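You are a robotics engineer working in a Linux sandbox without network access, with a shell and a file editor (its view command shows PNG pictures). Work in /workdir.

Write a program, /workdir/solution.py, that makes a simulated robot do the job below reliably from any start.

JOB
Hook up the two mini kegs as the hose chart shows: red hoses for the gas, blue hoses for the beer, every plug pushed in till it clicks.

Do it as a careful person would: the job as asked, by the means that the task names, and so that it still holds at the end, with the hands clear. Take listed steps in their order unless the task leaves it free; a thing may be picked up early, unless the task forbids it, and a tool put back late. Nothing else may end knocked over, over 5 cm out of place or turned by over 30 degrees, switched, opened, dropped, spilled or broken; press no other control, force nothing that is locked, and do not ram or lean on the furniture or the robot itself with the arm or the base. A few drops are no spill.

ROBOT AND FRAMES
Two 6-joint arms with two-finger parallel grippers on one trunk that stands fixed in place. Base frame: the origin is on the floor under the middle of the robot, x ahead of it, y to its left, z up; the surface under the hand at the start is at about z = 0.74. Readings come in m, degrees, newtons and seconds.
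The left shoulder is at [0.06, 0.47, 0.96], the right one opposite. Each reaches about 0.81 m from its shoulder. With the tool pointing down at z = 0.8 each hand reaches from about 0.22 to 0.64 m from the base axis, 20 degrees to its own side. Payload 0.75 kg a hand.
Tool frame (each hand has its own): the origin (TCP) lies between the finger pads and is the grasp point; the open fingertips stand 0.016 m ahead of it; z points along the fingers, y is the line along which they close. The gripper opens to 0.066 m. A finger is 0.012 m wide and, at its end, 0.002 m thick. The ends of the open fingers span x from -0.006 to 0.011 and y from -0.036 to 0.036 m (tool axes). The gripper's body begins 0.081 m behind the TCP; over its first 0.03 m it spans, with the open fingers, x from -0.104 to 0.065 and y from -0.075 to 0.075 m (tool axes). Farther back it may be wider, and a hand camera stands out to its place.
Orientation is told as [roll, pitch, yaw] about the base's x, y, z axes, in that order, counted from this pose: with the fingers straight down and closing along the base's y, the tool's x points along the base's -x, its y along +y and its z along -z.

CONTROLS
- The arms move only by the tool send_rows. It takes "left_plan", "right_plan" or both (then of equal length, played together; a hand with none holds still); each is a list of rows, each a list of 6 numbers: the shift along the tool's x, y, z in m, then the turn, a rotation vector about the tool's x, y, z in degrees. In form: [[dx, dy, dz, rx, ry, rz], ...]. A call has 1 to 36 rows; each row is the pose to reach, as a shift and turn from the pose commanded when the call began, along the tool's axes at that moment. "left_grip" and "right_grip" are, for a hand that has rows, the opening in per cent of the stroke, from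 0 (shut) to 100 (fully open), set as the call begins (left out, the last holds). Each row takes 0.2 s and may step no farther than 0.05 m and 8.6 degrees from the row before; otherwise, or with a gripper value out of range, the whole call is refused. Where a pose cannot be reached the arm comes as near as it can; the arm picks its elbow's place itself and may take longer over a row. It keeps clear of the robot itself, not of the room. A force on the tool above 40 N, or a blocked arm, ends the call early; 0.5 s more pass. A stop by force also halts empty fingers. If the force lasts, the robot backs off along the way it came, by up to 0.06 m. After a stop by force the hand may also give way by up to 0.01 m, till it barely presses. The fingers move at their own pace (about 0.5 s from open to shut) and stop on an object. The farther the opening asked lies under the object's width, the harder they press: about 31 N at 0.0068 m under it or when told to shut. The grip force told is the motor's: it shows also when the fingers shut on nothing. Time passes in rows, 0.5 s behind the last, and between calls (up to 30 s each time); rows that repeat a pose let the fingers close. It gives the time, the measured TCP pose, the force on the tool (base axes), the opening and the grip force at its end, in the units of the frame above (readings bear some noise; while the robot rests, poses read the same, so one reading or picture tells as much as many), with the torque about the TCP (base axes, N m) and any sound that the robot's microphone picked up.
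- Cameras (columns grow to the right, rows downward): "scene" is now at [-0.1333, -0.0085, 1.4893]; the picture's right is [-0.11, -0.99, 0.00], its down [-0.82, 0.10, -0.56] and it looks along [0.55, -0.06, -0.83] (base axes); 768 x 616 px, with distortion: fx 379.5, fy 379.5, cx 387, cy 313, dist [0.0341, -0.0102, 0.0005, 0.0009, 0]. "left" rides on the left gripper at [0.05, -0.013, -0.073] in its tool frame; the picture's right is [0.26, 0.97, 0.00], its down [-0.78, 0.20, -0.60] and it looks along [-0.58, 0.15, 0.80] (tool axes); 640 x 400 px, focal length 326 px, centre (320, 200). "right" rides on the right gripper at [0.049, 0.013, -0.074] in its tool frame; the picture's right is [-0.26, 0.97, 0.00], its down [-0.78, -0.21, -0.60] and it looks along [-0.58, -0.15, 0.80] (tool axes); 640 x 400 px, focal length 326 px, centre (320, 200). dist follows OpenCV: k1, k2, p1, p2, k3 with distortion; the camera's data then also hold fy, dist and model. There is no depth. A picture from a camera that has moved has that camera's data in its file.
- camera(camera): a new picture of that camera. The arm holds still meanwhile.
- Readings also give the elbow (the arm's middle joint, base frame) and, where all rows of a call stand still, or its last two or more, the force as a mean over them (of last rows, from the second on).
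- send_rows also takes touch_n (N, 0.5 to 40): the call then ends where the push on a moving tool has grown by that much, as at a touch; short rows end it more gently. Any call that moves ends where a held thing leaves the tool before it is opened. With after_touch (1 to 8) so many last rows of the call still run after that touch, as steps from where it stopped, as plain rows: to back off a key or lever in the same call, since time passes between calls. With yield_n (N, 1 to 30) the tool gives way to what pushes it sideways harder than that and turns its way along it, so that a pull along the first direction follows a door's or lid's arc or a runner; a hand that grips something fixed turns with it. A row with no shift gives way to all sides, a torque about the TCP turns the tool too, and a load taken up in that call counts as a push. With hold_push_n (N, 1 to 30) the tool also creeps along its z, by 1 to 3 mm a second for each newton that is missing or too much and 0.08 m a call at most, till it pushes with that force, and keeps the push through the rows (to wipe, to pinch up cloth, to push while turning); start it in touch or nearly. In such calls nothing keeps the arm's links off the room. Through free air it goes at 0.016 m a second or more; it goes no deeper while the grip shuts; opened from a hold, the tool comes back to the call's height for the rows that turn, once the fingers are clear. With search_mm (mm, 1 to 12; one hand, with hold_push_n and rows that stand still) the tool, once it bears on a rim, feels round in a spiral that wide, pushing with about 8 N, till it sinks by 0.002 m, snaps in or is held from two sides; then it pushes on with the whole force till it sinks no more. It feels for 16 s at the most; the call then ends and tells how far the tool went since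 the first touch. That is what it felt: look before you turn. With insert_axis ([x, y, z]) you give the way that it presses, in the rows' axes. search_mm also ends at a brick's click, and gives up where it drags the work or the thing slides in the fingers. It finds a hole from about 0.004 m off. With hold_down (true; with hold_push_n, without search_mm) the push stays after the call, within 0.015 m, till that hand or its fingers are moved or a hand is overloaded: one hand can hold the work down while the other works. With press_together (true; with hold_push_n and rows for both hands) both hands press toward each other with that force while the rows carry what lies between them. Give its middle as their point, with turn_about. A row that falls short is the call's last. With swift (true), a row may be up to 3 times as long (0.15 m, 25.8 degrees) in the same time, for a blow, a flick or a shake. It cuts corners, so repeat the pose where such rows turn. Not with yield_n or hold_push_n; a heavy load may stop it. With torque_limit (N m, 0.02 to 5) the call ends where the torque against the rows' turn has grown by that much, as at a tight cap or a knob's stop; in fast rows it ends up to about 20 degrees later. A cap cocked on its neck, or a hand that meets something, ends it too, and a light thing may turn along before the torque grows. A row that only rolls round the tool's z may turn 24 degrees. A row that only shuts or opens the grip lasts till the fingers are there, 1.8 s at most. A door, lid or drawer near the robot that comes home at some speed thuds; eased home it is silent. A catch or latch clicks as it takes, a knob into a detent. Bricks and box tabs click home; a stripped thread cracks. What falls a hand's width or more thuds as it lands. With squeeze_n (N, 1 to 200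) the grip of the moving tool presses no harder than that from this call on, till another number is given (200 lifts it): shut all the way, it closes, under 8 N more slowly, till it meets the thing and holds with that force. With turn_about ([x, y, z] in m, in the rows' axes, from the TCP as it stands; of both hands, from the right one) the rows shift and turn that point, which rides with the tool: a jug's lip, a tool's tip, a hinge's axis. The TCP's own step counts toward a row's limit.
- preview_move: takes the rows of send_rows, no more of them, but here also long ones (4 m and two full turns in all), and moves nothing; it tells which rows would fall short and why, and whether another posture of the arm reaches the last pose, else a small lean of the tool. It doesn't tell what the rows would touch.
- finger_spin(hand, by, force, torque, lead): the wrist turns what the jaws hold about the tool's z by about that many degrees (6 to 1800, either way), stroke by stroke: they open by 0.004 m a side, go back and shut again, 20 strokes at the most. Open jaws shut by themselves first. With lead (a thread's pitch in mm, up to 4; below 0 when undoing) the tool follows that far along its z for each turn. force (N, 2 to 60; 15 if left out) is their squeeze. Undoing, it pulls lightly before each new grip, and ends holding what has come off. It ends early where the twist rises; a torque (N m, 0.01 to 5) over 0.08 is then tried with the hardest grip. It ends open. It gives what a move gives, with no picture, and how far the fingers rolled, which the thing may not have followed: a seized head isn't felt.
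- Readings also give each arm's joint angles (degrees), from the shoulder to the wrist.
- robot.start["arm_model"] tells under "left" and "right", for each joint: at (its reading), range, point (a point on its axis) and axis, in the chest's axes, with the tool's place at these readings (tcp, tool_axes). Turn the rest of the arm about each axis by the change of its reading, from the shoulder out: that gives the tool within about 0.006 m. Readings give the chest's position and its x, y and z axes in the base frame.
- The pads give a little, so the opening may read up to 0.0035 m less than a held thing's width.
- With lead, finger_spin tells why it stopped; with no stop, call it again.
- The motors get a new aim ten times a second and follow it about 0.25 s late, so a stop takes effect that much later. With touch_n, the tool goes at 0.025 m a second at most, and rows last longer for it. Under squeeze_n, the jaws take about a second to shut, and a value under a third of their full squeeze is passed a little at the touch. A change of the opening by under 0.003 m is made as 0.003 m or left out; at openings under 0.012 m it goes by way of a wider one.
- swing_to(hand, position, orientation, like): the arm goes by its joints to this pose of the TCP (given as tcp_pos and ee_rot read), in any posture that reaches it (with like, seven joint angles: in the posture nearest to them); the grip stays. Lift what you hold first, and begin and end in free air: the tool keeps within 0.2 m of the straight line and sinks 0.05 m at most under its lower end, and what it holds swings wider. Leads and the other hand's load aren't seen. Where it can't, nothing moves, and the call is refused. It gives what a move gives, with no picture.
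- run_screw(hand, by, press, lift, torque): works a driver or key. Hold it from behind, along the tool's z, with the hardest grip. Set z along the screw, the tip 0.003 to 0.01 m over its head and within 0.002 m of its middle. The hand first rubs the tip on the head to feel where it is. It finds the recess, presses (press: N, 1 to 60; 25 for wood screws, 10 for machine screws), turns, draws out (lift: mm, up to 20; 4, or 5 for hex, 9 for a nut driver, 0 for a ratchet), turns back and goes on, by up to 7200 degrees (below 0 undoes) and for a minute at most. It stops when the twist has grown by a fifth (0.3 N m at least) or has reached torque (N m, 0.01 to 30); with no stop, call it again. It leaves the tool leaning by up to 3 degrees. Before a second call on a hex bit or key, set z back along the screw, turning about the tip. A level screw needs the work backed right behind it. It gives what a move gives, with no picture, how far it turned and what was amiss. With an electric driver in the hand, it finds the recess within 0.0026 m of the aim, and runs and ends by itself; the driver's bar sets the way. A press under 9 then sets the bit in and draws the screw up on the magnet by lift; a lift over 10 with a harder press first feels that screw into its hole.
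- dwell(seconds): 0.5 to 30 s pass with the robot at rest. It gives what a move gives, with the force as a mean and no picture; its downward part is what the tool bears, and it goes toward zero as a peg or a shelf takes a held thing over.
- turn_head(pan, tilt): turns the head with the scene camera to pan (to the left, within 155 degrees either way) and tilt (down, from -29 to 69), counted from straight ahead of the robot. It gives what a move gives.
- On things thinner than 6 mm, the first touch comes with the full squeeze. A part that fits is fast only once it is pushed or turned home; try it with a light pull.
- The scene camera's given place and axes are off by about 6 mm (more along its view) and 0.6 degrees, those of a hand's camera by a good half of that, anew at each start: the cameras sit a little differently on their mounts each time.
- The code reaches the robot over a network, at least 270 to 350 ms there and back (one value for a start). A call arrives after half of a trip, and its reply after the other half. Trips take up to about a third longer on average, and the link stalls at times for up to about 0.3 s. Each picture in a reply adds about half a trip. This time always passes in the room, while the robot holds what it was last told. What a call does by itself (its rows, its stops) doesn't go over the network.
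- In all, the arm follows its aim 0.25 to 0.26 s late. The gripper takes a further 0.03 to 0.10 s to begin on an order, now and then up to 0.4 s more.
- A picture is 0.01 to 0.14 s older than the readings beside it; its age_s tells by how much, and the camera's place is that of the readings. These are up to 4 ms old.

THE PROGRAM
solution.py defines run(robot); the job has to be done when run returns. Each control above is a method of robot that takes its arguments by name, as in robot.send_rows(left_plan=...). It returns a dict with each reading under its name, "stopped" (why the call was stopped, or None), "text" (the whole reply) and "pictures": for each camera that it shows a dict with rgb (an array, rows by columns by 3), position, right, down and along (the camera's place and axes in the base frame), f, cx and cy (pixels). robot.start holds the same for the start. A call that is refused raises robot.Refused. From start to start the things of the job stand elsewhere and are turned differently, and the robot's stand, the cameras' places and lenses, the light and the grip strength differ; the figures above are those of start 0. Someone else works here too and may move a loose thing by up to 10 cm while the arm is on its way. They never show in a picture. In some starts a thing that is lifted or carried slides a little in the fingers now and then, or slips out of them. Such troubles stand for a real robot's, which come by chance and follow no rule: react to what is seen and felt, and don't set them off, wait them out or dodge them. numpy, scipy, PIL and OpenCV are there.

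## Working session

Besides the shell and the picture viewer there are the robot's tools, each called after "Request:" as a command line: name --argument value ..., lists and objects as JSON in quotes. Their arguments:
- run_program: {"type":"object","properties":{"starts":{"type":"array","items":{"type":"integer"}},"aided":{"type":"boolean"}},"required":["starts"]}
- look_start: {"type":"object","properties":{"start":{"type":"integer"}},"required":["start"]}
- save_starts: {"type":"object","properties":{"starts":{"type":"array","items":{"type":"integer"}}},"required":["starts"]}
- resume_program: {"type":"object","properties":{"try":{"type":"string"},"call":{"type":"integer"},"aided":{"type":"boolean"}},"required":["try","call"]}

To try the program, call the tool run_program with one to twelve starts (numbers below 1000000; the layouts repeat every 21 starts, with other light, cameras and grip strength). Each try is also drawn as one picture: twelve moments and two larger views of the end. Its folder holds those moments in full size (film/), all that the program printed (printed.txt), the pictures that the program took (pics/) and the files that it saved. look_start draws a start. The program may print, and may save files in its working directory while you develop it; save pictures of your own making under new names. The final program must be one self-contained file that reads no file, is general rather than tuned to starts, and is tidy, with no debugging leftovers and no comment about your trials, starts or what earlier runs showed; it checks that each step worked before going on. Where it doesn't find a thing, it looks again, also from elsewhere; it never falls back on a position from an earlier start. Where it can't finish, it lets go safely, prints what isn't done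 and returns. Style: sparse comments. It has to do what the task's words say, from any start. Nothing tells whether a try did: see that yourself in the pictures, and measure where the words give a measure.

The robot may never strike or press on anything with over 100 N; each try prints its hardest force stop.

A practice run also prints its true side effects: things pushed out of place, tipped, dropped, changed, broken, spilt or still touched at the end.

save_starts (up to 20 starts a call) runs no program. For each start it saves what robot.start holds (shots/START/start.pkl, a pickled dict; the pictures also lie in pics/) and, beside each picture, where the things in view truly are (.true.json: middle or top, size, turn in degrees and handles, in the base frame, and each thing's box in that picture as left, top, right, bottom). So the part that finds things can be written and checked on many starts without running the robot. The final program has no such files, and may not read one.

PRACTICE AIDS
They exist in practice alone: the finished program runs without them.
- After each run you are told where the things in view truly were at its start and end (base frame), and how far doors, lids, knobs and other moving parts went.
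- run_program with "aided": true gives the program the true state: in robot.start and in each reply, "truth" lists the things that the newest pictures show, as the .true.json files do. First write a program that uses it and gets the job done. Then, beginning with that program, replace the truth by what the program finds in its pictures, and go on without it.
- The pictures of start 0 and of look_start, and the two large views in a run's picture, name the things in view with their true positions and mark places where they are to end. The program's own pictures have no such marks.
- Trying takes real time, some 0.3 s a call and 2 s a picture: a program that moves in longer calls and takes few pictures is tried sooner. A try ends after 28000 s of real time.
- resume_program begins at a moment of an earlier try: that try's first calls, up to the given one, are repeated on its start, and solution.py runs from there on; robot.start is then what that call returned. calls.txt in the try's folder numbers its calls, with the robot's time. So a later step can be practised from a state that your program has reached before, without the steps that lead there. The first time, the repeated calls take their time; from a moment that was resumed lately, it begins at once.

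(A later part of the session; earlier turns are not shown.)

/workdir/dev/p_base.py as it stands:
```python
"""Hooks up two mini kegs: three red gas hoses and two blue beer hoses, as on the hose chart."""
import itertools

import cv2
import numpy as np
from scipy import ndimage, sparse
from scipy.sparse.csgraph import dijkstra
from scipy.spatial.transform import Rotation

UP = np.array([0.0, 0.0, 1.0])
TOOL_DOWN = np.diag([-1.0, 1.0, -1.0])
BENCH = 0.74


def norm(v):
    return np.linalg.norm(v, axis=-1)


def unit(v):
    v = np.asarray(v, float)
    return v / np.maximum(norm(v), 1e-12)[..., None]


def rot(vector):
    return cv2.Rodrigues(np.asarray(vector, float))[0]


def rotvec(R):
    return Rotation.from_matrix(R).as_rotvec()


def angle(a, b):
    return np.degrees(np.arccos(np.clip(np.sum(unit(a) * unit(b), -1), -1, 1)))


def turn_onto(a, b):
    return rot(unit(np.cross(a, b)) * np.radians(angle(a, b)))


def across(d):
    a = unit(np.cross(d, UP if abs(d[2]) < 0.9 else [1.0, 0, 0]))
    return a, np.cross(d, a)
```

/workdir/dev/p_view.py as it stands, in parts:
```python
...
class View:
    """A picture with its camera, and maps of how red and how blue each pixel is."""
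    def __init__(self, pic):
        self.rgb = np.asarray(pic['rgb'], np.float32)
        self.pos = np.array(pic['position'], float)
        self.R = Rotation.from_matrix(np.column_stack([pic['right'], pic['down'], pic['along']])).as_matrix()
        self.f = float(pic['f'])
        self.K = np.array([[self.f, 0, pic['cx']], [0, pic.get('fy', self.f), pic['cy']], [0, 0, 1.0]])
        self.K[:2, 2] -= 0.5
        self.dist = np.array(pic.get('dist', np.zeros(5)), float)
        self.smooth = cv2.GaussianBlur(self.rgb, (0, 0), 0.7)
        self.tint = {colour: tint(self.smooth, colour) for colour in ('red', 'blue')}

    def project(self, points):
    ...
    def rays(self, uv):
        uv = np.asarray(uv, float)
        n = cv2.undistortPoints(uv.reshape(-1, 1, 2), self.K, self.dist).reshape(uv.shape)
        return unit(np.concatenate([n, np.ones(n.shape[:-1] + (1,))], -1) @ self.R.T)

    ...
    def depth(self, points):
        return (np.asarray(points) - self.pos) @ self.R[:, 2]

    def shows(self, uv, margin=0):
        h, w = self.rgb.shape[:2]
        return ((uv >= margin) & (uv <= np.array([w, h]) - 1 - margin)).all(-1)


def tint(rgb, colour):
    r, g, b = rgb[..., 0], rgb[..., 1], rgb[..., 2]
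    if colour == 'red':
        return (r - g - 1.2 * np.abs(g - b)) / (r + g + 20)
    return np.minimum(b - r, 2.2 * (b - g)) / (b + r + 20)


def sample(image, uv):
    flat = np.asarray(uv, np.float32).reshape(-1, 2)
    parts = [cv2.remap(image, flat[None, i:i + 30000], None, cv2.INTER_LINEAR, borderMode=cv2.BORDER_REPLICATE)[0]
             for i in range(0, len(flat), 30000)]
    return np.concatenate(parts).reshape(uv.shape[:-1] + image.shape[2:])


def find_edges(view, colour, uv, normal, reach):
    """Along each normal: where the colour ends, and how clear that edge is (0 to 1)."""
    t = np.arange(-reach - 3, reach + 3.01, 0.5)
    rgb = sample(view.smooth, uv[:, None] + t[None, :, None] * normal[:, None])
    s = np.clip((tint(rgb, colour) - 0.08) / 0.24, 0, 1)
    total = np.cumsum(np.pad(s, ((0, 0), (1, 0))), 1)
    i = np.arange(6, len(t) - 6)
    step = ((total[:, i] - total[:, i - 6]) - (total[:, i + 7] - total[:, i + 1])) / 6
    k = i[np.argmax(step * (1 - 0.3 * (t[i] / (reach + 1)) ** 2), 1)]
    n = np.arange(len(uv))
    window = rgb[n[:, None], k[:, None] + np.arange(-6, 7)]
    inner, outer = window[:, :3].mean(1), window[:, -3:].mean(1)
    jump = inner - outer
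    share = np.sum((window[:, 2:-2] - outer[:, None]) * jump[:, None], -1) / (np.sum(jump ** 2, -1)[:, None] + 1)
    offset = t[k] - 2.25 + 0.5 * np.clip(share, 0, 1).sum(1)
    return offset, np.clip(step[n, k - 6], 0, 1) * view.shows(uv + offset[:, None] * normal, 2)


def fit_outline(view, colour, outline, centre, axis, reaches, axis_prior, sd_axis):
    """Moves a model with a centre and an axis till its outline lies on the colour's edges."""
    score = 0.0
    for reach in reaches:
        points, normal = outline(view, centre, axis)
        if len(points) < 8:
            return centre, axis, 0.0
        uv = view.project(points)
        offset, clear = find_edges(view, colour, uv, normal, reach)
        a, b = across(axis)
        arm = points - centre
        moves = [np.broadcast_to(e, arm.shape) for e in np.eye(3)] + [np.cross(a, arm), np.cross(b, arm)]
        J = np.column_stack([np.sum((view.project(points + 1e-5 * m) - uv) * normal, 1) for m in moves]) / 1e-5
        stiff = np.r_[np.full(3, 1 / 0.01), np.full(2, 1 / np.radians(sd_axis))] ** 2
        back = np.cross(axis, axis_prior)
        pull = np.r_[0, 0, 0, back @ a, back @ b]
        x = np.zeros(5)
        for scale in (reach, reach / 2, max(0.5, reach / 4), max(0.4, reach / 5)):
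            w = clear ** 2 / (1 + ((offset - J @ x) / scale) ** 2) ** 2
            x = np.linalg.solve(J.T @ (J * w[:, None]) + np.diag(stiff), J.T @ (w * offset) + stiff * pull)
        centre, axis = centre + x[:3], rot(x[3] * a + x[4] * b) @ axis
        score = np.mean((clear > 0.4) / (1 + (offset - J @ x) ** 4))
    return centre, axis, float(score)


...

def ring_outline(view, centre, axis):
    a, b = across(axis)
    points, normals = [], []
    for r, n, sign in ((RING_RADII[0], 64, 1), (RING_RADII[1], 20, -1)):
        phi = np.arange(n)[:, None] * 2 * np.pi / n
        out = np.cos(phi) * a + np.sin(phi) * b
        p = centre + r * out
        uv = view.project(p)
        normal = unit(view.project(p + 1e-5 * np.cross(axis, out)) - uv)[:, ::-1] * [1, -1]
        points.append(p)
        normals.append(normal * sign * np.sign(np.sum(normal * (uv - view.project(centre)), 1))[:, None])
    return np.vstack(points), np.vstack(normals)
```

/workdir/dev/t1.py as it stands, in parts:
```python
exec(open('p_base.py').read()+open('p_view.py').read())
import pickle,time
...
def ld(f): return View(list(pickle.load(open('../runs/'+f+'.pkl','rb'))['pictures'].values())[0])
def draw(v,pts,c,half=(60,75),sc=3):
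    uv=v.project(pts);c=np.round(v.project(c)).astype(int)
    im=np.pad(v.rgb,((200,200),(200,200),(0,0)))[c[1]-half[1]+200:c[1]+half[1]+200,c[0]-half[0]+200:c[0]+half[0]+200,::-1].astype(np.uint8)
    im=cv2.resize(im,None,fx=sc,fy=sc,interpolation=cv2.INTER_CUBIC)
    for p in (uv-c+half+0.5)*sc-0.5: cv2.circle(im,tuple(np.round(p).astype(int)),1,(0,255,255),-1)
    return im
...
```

View /workdir/v/m.png

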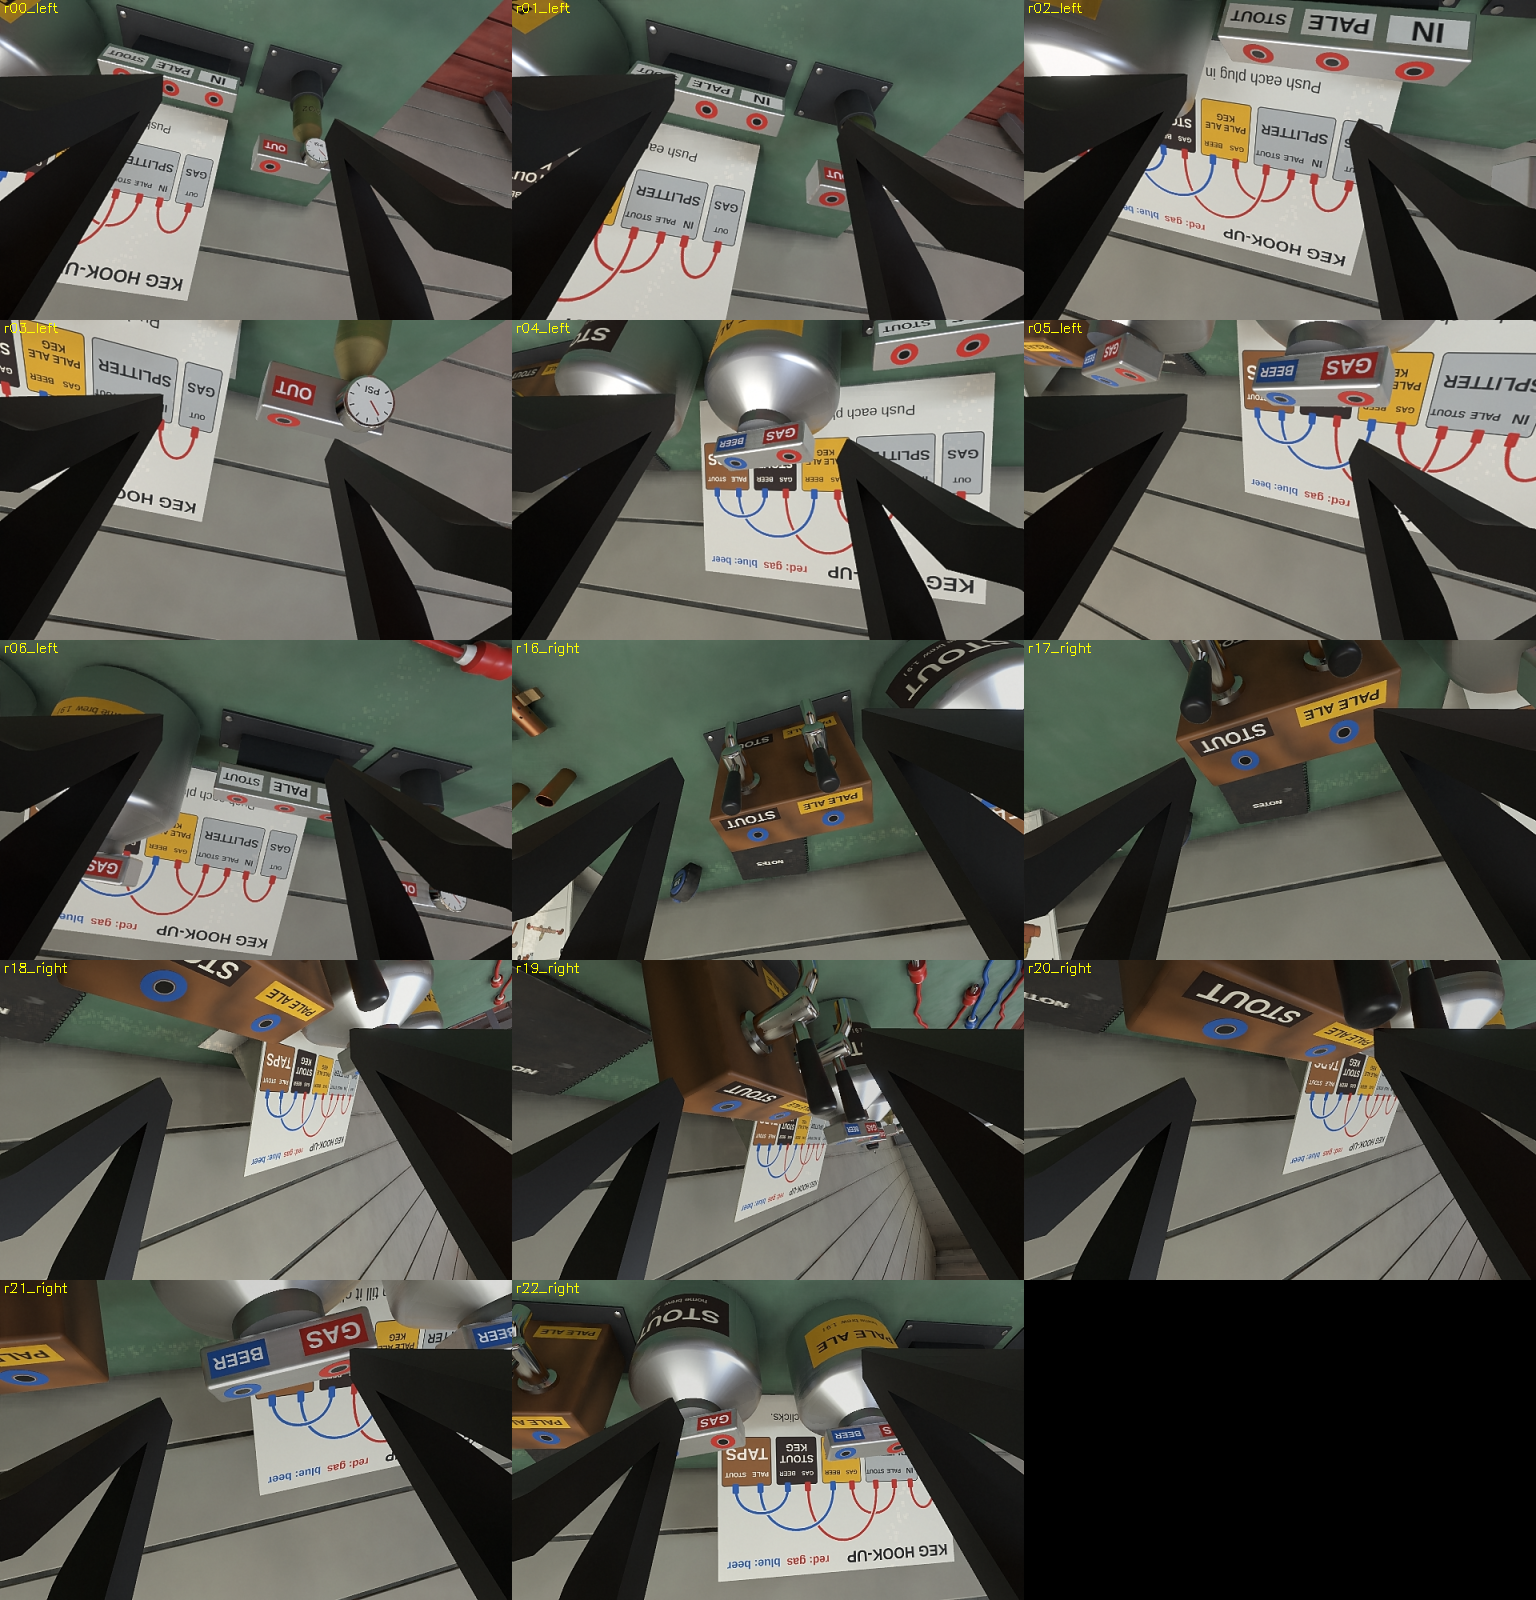

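```bash
cd /workdir/dev; cat > t2.py <<'EOF'
exec(open('t1.py').read().split("if __name__")[0])
obs={'r02_left':[('red',1260,54),('red',1331,62),('red',1414,71)],'r04_left':[('red',904,354),('red',972,345),('red',789,456),('blue',736,463)],
'r05_left':[('red',1354,398),('blue',1281,399)],'r00_left':[('red',177,89),('red',214,99),('red',270,166)],'r01_left':[('red',706,110),('red',757,122)],
'r16_right':[('blue',757,835),('blue',833,818)],'r17_right':[('blue',1244,761),('blue',1343,732)],'r18_right':[('blue',164,987),('blue',265,1023)],'r22_right':[('blue',545,1438),('red',722,1442),('blue',846,1454)],'r03_left':[('red',283,420)]}
for f,L in obs.items():
    v=ld('010_start0/'+f); out=[]
    for col,u,w in L:
        uv=np.array([u%512,w%320])/0.8; best=None
        for Z in (0.09,0.11,0.135,0.16,0.2,0.24):
            r=fit_outline(v,col,ring_outline,v.pos+v.rays(uv)*Z,UP,(6,4,3,2,2,2),UP,10)
            if best is None or r[2]>best[2]: best=r
        out.append(best)
    print(f,[ (o[0].round(4).tolist(),o[1][:2].round(3).tolist(),round(o[2],2),round(norm(o[0]-v.pos),3)) for o in out],'gaps',[round(1000*norm(a[0]-b[0]),1) for a,b in zip(out,out[1:])])
EOF
python3 t2.py | sed 's/np.float64//g'
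```

```text
r02_left [([0.5717, 0.1153, 0.8202], [-0.017, -0.024], 0.96, (0.189)), ([0.5695, 0.1646, 0.8216], [-0.014, -0.026], 0.97, (0.18)), ([0.5669, 0.2136, 0.8232], [-0.01, -0.028], 0.96, (0.184))] gaps [(49.4), (49.1)]
r04_left [([0.5573, 0.1087, 0.8252], [0.015, -0.027], 0.9, (0.274)), ([0.5563, 0.1578, 0.8269], [0.012, -0.028], 0.92, (0.286)), ([0.5663, 0.0138, 0.9177], [-0.017, -0.032], 0.85, (0.219)), ([0.5764, -0.0386, 0.9163], [-0.034, -0.027], 0.83, (0.244))] gaps [(49.1), (170.5), (53.3)]
r05_left [([0.5723, 0.0143, 0.917], [-0.003, -0.022], 0.96, (0.169)), ([0.5846, -0.0378, 0.9154], [-0.024, -0.017], 0.89, (0.193))] gaps [(53.6)]
r00_left [([0.5202, 0.178, 0.8639], [0.089, -0.237], 0.41, (0.258)), ([0.5567, 0.2137, 0.8217], [-0.006, -0.019], 0.83, (0.309)), ([0.559, 0.2842, 0.8971], [-0.037, -0.025], 0.83, (0.266))] gaps [(66.2), (103.3)]
r01_left [([0.5572, 0.1608, 0.824], [0.022, -0.013], 0.86, (0.26)), ([0.5576, 0.2102, 0.824], [0.007, -0.017], 0.85, (0.26))] gaps [(49.5)]
r16_right [([0.5847, -0.4232, 0.9154], [-0.07, 0.014], 0.84, (0.263)), ([0.5847, -0.3478, 0.9124], [-0.083, 0.014], 0.86, (0.259))] gaps [(75.5)]
r17_right [([0.5851, -0.4261, 0.9109], [-0.052, 0.015], 0.88, (0.201)), ([0.5837, -0.3511, 0.9084], [-0.058, 0.016], 0.91, (0.197))] gaps [(75.0)]
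r18_right [([0.5852, -0.4532, 0.8944], [-0.041, 0.039], 0.98, (0.144)), ([0.5864, -0.3769, 0.8904], [-0.045, 0.033], 0.92, (0.192))] gaps [(76.4)]
r22_right [([0.5447, -0.3067, 0.9372], [0.004, -0.021], 0.54, (0.272)), ([0.5427, -0.1666, 0.9419], [-0.075, -0.015], 0.83, (0.231)), ([0.5627, -0.0435, 0.9429], [-0.136, -0.026], 0.81, (0.277))] gaps [(140.2), (124.7)]
r03_left [([0.5699, 0.2895, 0.8987], [-0.036, -0.031], 0.91, (0.171))] gaps []
```

```bash
cd /workdir/dev; python3 - <<'EOF'
s=open('p_view.py').read()
a=s.index("def fit_outline"); 
s=s[:a]+'''def fit_outline(view, colour, outline, centre, axis, sd_axis, reach):
    """Moves a model with a centre and an axis till its outline lies on the colour's edges."""
    prior, score = axis, 0.0
    stiff = np.r_[np.full(3, 1 / 0.01), np.full(2, 1 / np.radians(sd_axis))] ** 2
    for reach in (reach, reach, max(2, reach // 2), max(2, reach // 3), 2, 2):
        if view.depth(centre) < 0.04:
            return centre, axis, 0.0
        points, normal = outline(view, centre, axis)
        uv = view.project(points)
        offset, clear = find_edges(view, colour, uv, normal, reach)
        a, b = across(axis)
        arm = points - centre
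        moves = [np.broadcast_to(e, arm.shape) for e in np.eye(3)] + [np.cross(a, arm), np.cross(b, arm)]
        J = np.column_stack([np.sum((view.project(points + 1e-5 * m) - uv) * normal, 1) for m in moves]) / 1e-5
        back = np.cross(axis, prior)
        pull = stiff * np.r_[0, 0, 0, back @ a, back @ b]
        x = np.zeros(5)
        for scale in (2 * reach, reach, reach / 2, reach / 3):
            w = 4 * clear ** 2 / (1 + ((offset - J @ x) / scale) ** 2) ** 2 / reach
            x = np.linalg.solve(J.T @ (J * w[:, None]) + np.diag(stiff), J.T @ (w * offset) + pull)
        centre, axis = centre + x[:3], rot(x[3] * a + x[4] * b) @ axis
        score = np.mean((clear > 0.4) / (1 + (offset - J @ x) ** 4))
    return centre, axis, float(score)


# A plug, as (place along the axis, radius) from the middle of its coloured body towards the tip.
FRONT = np.array([(0.0145, 0.0084), (0.0139, 0.009)])
SHOULDER = np.array([(-0.0118, 0.009), (-0.0145, 0.0062)])
COLLAR_RADIUS, WAIST_RADIUS, STEM_RADIUS, TIP = 0.0056, 0.0085, 0.004, 0.0295
RING_RADII = 0.011, 0.0055


def plug_outline(view, centre, axis):
    """Points on the border of a plug's coloured body as the camera sees it, with outward normals."""
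    eye = view.pos - centre
    e1 = unit(eye - (eye @ axis) * axis)
    e2 = np.cross(axis, e1)
    distance = max(eye @ e1, 0.012)

    def end(circles, t, way, halves):
        s = np.repeat(circles[:, 0], len(halves))[:, None]
        h2 = np.repeat(circles[:, 1], len(halves))[:, None] ** 2 - t ** 2
        h = np.sqrt(np.abs(h2)) * np.tile(halves, len(circles))[:, None]
        k = np.argmax(np.where(h2 > 0, way * (s - eye @ axis) / (distance - h), -1e9), 0)
        return s[k] * axis + h[k, np.arange(len(t)), None] * e1 + t[:, None] * e2

    lines = []
    chamfer = np.linspace(*SHOULDER, 12)
    for side in (1, -1):
        for s0, s1, r, n in ((-0.0108, -0.0038, 0.009, 8), (0, 0.0035, WAIST_RADIUS, 2), (0.007, 0.013, 0.009, 7)):
            lines.append(np.linspace(s0, s1, n)[:, None] * axis + r * r / distance * e1
                         + side * r * np.sqrt(1 - (r / distance) ** 2) * e2)
        lines.append(end(FRONT, side * np.linspace(0.0048, 0.0078, 5), 1, (1, -1)))
        lines.append(end(chamfer, side * np.linspace(0.0068, 0.0082, 3), -1, (1, -1)))
    lines.append(end(np.array([SHOULDER[0], (SHOULDER[1, 0], COLLAR_RADIUS)]), np.linspace(-0.0046, 0.0046, 11), -1, (1,)))
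    if eye @ axis < FRONT[0, 0]:
        lines.append(end(FRONT, np.linspace(-0.0036, 0.0036, 7), 1, (1, -1)))
    points = centre + np.vstack(lines)
    normal = np.vstack([unit(np.gradient(view.project(centre + line), axis=0))[:, ::-1] * [1, -1] for line in lines])
    return points, normal * np.sign(np.sum(normal * (view.project(points) - view.project(centre)), 1))[:, None]


'''+s[s.index("def ring_outline"):]
s=s.replace("""        self.tint = {colour: tint(self.smooth, colour) for colour in ('red', 'blue')}
""","""        self.colour = {colour: tint(self.smooth, colour) for colour in ('red', 'blue')}
""")
s=s.replace("""    if colour == 'red':
        return (r - g - 1.2 * np.abs(g - b)) / (r + g + 20)
    return np.minimum(b - r, 2.2 * (b - g)) / (b + r + 20)
""","""    if colour == 'red':
        strength = (r - g - 1.2 * np.abs(g - b)) / (r + g + 20)
    else:
        strength = np.minimum(b - r, 2.2 * (b - g)) / (b + r + 20)
    return np.clip((strength - 0.08) / 0.24, 0, 1)
""").replace("s = np.clip((tint(rgb, colour) - 0.08) / 0.24, 0, 1)","s = tint(rgb, colour)")
s=s.replace("def tint(rgb, colour):\n","def tint(rgb, colour):\n    \"\"\"How surely pixels have the hoses' red or blue, from 0 to 1.\"\"\"\n")
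s+='''
def grid_points(view, centre, radius, step, depths):
    """Places round a guess: across the line of sight on a grid, along it at shares of the distance."""
    ray = centre - view.pos
    a, b = across(unit(ray))
    t = np.arange(-radius, radius + 1e-9, step)
    u, v = [w.ravel() for w in np.meshgrid(t, t)]
    near = np.hypot(u, v) <= radius
    plane = ray + u[near, None] * a + v[near, None] * b
    return view.pos + np.concatenate([plane * share for share in depths])


def best_apart(view, places, scores, count, least, apart):
    """Indices of the best-scoring places that lie apart in the picture."""
    uv, scores, found = view.project(places), scores.copy(), []
    while len(found) < count and scores.max() > least:
        found.append(scores.argmax())
        scores[norm(uv - uv[found[-1]]) < apart * view.f / view.depth(places[found[-1]])] = -9
    return found


def template_score(view, colour, places, parts):
    """Weighted sum over parts (weight, offsets) of the colour found at each place plus the offsets."""
    uv = view.project(places)
    middle = places.mean(0)
    scale = (view.depth(middle) / view.depth(places))[:, None, None]
    total = 0
    for weight, offsets in parts:
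        shift = view.project(middle + offsets) - view.project(middle)
        total = total + weight * sample(view.colour[colour], uv[:, None] + scale * shift).mean(1)
    return total * view.shows(uv)


def find_rings(view, colour, guess, axis, radius):
    """Socket rings near a guess, as (centre, axis, score)."""
    a, b = across(axis)
    phi = np.arange(16)[:, None] * np.pi / 8
    circle = np.cos(phi) * a + np.sin(phi) * b
    parts = [(1, 0.0083 * circle), (-0.8, 0.0135 * circle), (-0.5, 0.0025 * circle[::4])]
    spread = min(0.3, radius / norm(guess - view.pos))
    places = grid_points(view, guess, radius, 0.001, 1 + spread * np.linspace(-1, 1, 5))
    scores = template_score(view, colour, places, parts)
    return [fit_outline(view, colour, ring_outline, places[i], axis, 4, 4)
            for i in best_apart(view, places, scores, 4, 0.25, 0.008)]


def plug_template(ray, axis):
    side = unit(np.cross(axis, ray))
    along = np.cross(ray, side)
    sin, cos = axis @ along, abs(axis @ ray)
    half = 0.0135 * sin + 0.0075 * cos

    def at(s, t):
        return np.array([a * along + b * side for a in s for b in t])

    return [(1, at(np.linspace(-0.7, 0.7, 4) * half, (-0.0062, 0.0062))),
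            (-0.7, at(np.linspace(-0.7, 0.7, 3) * half, (-0.0115, 0.0115))),
            (-0.3, at((half + 0.004,), (-0.006, 0, 0.006))),
            (-0.3, at((-0.0175 * sin - 0.005 * cos,), (-0.003, 0.003))),
            (0.2, at((-0.026 * sin - 0.005 * cos, -0.032 * sin - 0.005 * cos), (0,)))]


def find_plugs(view, colour, guess, axis, radius, sd_axis):
    """Plugs near a guess, as (centre, axis, score). The axis points to the tip."""
    ray = unit(guess - view.pos)
    spread = min(0.3, radius / norm(guess - view.pos))
    places = grid_points(view, guess, radius, 0.002, 1 + spread * np.linspace(-1, 1, 5))
    places = places[sample(cv2.blur(view.colour[colour], (9, 9)), view.project(places)) > 0.3]
    if not len(places):
        return []
    turns = np.radians(np.arange(-min(2 * sd_axis, 165), min(2 * sd_axis, 180) + 1, 15))
    axes = [rot(ray * t) @ axis for t in turns - turns[np.abs(turns).argmin()]]
    scores = np.array([template_score(view, colour, places, plug_template(ray, a)) for a in axes])
    found = []
    for i in best_apart(view, places, scores.max(0), 3, 0.45, 0.012):
        a = axes[scores[:, i].argmax()]
        reach = max(3, int(0.0028 * view.f / view.depth(places[i])))
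        tips = (0,) if sd_axis < 12 else (0, -0.45, 0.45)
        found.append(max((fit_outline(view, colour, plug_outline, places[i], rot(unit(np.cross(a, ray)) * t) @ a,
                                      sd_axis, reach) for t in tips), key=lambda fit: fit[2]))
    return found

'''
open('p_view.py','w').write(s)
EOF
cat > t3.py <<'EOF'
exec(open('t1.py').read().split("if __name__")[0])
import glob
data=[];ims=[]
for f in sorted(glob.glob('../runs/009_*/p*.pkl')+glob.glob('../runs/010_*/p*.pkl')):
    r=pickle.load(open(f,'rb')); cam=list(r['pictures'])[0]; v=View(r['pictures'][cam]); tcp=np.array(r['state'][cam+'_tcp_pos'])
    T=r['truth']; P=[t for t in T if 'plug' in t['name']]
    if not P: continue
    t=min(P,key=lambda t:norm((np.array(t['centre'])-tcp)[:2])); c=np.array(t['centre']); d=np.array([0.1,1 if cam=='left' else -1,0]); d=unit(d)
    t0=time.time(); fs=find_plugs(v,t['name'].split()[0],c-0.006*d,d,0.03,20); t0=time.time()-t0
    if not fs: print(f,'none'); continue
    b=max(fs,key=lambda f:f[2])
    print(f[8:],t['name'][0],'dist %.3f'%norm(b[0]-v.pos),((b[0]+0.006*b[1]-c)*1000).round(1),b[1].round(2),t['tilt'],[round(f[2],2) for f in fs],'%.2f'%t0)
    data.append((f,t['name'].split()[0],b)); 
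    if norm(b[0]-v.pos)<0.135: ims.append(draw(v,np.vstack([plug_outline(v,*b[:2])[0],b[0]+TIP*b[1]]),b[0],(40,90),2))
pickle.dump(data,open('fits.pkl','wb'))
ims=ims[:18]+[ims[0]*0]*(18-len(ims))
cv2.imwrite('../v/m.png',np.vstack([np.hstack(ims[i:i+9]) for i in (0,9)]))
EOF
python3 t3.py
```

```text
009_start0/p00_left.pkl r dist 0.226 [-7.2  6.7 -1.2] [-0.05  0.99  0.1 ] 90 [1.0, 0.71, 0.36] 0.08
009_start0/p01_left.pkl r dist 0.149 [-3.7  9.7  4.6] [-0.06  1.    0.  ] 90 [0.99, 0.44, 0.37] 0.08
009_start0/p02_left.pkl r dist 0.116 [-4.3  6.6  3.4] [-0.05  1.   -0.01] 90 [0.95, 0.34, 0.2] 0.08
009_start0/p03_left.pkl r dist 0.216 [-8.9  1.6  1.8] [-0.1   0.91  0.4 ] 90 [0.47] 0.03
009_start0/p04_left.pkl r dist 0.149 [-5.7  6.4 -0.2] [-0.06  1.    0.06] 90 [0.99, 0.33] 0.05
009_start0/p05_left.pkl r dist 0.118 [-4.   7.2  3.5] [-0.05  1.    0.01] 90 [0.96, 0.29, 0.25] 0.08
009_start0/p06_left.pkl b dist 0.226 [-5.  10.8  2.2] [0.09 0.99 0.12] 90 [1.0, 0.36, 0.99] 0.08
009_start0/p07_left.pkl b dist 0.148 [-2.9  9.8  4.8] [0.09 1.   0.02] 90 [0.99, 0.37] 0.06
009_start0/p08_left.pkl b dist 0.115 [-2.6  8.8  4.3] [0.1  1.   0.02] 90 [0.96, 0.35] 0.06
009_start0/p09_left.pkl b dist 0.220 [-5.3 12.5  0. ] [-0.02  0.99  0.11] 90 [0.9, 0.43, 0.27] 0.08
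009_start0/p10_left.pkl b dist 0.148 [-3.  12.1  4.1] [-0.02  1.    0.  ] 90 [0.97, 0.41] 0.05
009_start12/p00_left.pkl r dist 0.226 [-10.4  -0.9   1.3] [-0.1   0.99  0.03] 90 [0.99, 0.75] 0.05
009_start12/p01_left.pkl r dist 0.149 [-8.9  2.5  4.4] [-0.11  0.99 -0.08] 90 [0.89] 0.03
009_start12/p02_left.pkl r dist 0.117 [-8.5  1.   4.9] [-0.15  0.93  0.34] 90 [0.84, 0.42] 0.05
009_start12/p03_left.pkl r dist 0.204 [-11.9  -1.4   8. ] [-0.24  0.88  0.4 ] 90 [0.55] 0.03
009_start12/p04_left.pkl r dist 0.144 [-8.9  0.5  3.3] [-0.2   0.98 -0.01] 90 [0.96, 0.28, 0.51] 0.08
009_start12/p05_left.pkl r dist 0.116 [-8.4 -0.5  3.5] [-0.19  0.98 -0.01] 90 [0.8, 0.34] 0.05
009_start12/p06_left.pkl b dist 0.223 [-10.9  -0.6   4.7] [-0.09  0.99  0.09] 90 [0.94] 0.03
009_start12/p07_left.pkl b dist 0.144 [-8.   0.9  7. ] [-0.09  0.99 -0.07] 90 [0.78, 0.33, 0.26] 0.08
009_start12/p08_left.pkl b dist 0.110 [-7.   0.8  8.4] [-0.08  0.94  0.34] 90 [0.76, 0.23] 0.05
009_start8/p00_left.pkl r dist 0.221 [-7.2 -9.7  6.8] [-0.06  1.    0.02] 90 [1.0, 0.95, 0.12] 0.08
009_start8/p01_left.pkl r dist 0.150 [-11.9  -3.2   3.4] [-0.07  1.   -0.05] 90 [0.99, 0.42] 0.05
009_start8/p02_left.pkl r dist 0.115 [-8.5 -3.2  3.3] [-0.07  1.   -0.04] 90 [0.97, 0.5, 0.3] 0.08
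009_start8/p03_left.pkl r dist 0.207 [-6.  -6.9  9.5] [0.02 1.   0.03] 90 [0.83] 0.03
009_start8/p04_left.pkl r dist 0.143 [-6.  -1.3  7.7] [0.02 1.   0.  ] 90 [0.99, 0.41] 0.05
009_start8/p05_left.pkl r dist 0.115 [-9.5 -2.7  5.2] [ 0.02  1.   -0.06] 90 [0.94, 0.28, 0.25] 0.08
009_start8/p06_left.pkl b dist 0.221 [-13.9  -7.2   9.1] [0.02 1.   0.05] 90 [1.0, 0.34] 0.05
009_start8/p07_left.pkl b dist 0.146 [-10.6  -3.5   7.9] [ 0.02  1.   -0.07] 90 [0.98, 0.33, 0.26] 0.08
009_start8/p08_left.pkl b dist 0.113 [-8.9 -2.2  6.9] [ 0.01  1.   -0.06] 90 [0.96, 0.3] 0.05
009_start8/p09_left.pkl b dist 0.210 [-10.9  -3.1  11.9] [ 0.44  0.9  -0.06] 87 [1.0, 0.55] 0.05
009_start8/p10_left.pkl b dist 0.144 [-9.2 -0.4  5.9] [ 0.44  0.89 -0.12] 87 [0.99, 0.41] 0.05
010_start0/p07_right.pkl r dist 0.221 [ 3.  -0.2  5.8] [ 0.06 -1.    0.05] 90 [1.0] 0.03
010_start0/p08_right.pkl r dist 0.146 [-0.8  2.8  8.5] [ 0.06 -0.98  0.2 ] 90 [0.97, 0.33] 0.05
010_start0/p09_right.pkl r dist 0.134 [-0.8  1.9  6.3] [ 0.07 -1.    0.02] 90 [0.96, 0.41] 0.06
010_start0/p10_right.pkl b dist 0.206 [ 1.8 -4.7 12.7] [-0.15 -0.91  0.39] 90 [0.68] 0.03
010_start0/p11_right.pkl b dist 0.143 [-2.  -2.5  7.6] [-0.07 -1.   -0.01] 90 [1.0, 0.52] 0.05
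010_start0/p12_right.pkl b dist 0.115 [-3.5  2.1  6.9] [-0.06 -1.   -0.04] 90 [0.96, 0.3, 0.23] 0.08
010_start0/p13_right.pkl b dist 0.216 [ 2.6 -2.7 10.2] [ 0.04 -1.    0.08] 90 [1.0, 0.34] 0.06
010_start0/p14_right.pkl b dist 0.148 [-1.1  1.3  9.3] [ 0.06 -1.   -0.04] 90 [0.99] 0.03
010_start0/p15_right.pkl b dist 0.114 [-2.6  1.7  8.3] [ 0.06 -1.   -0.04] 90 [0.99, 0.26, 0.26] 0.08
```

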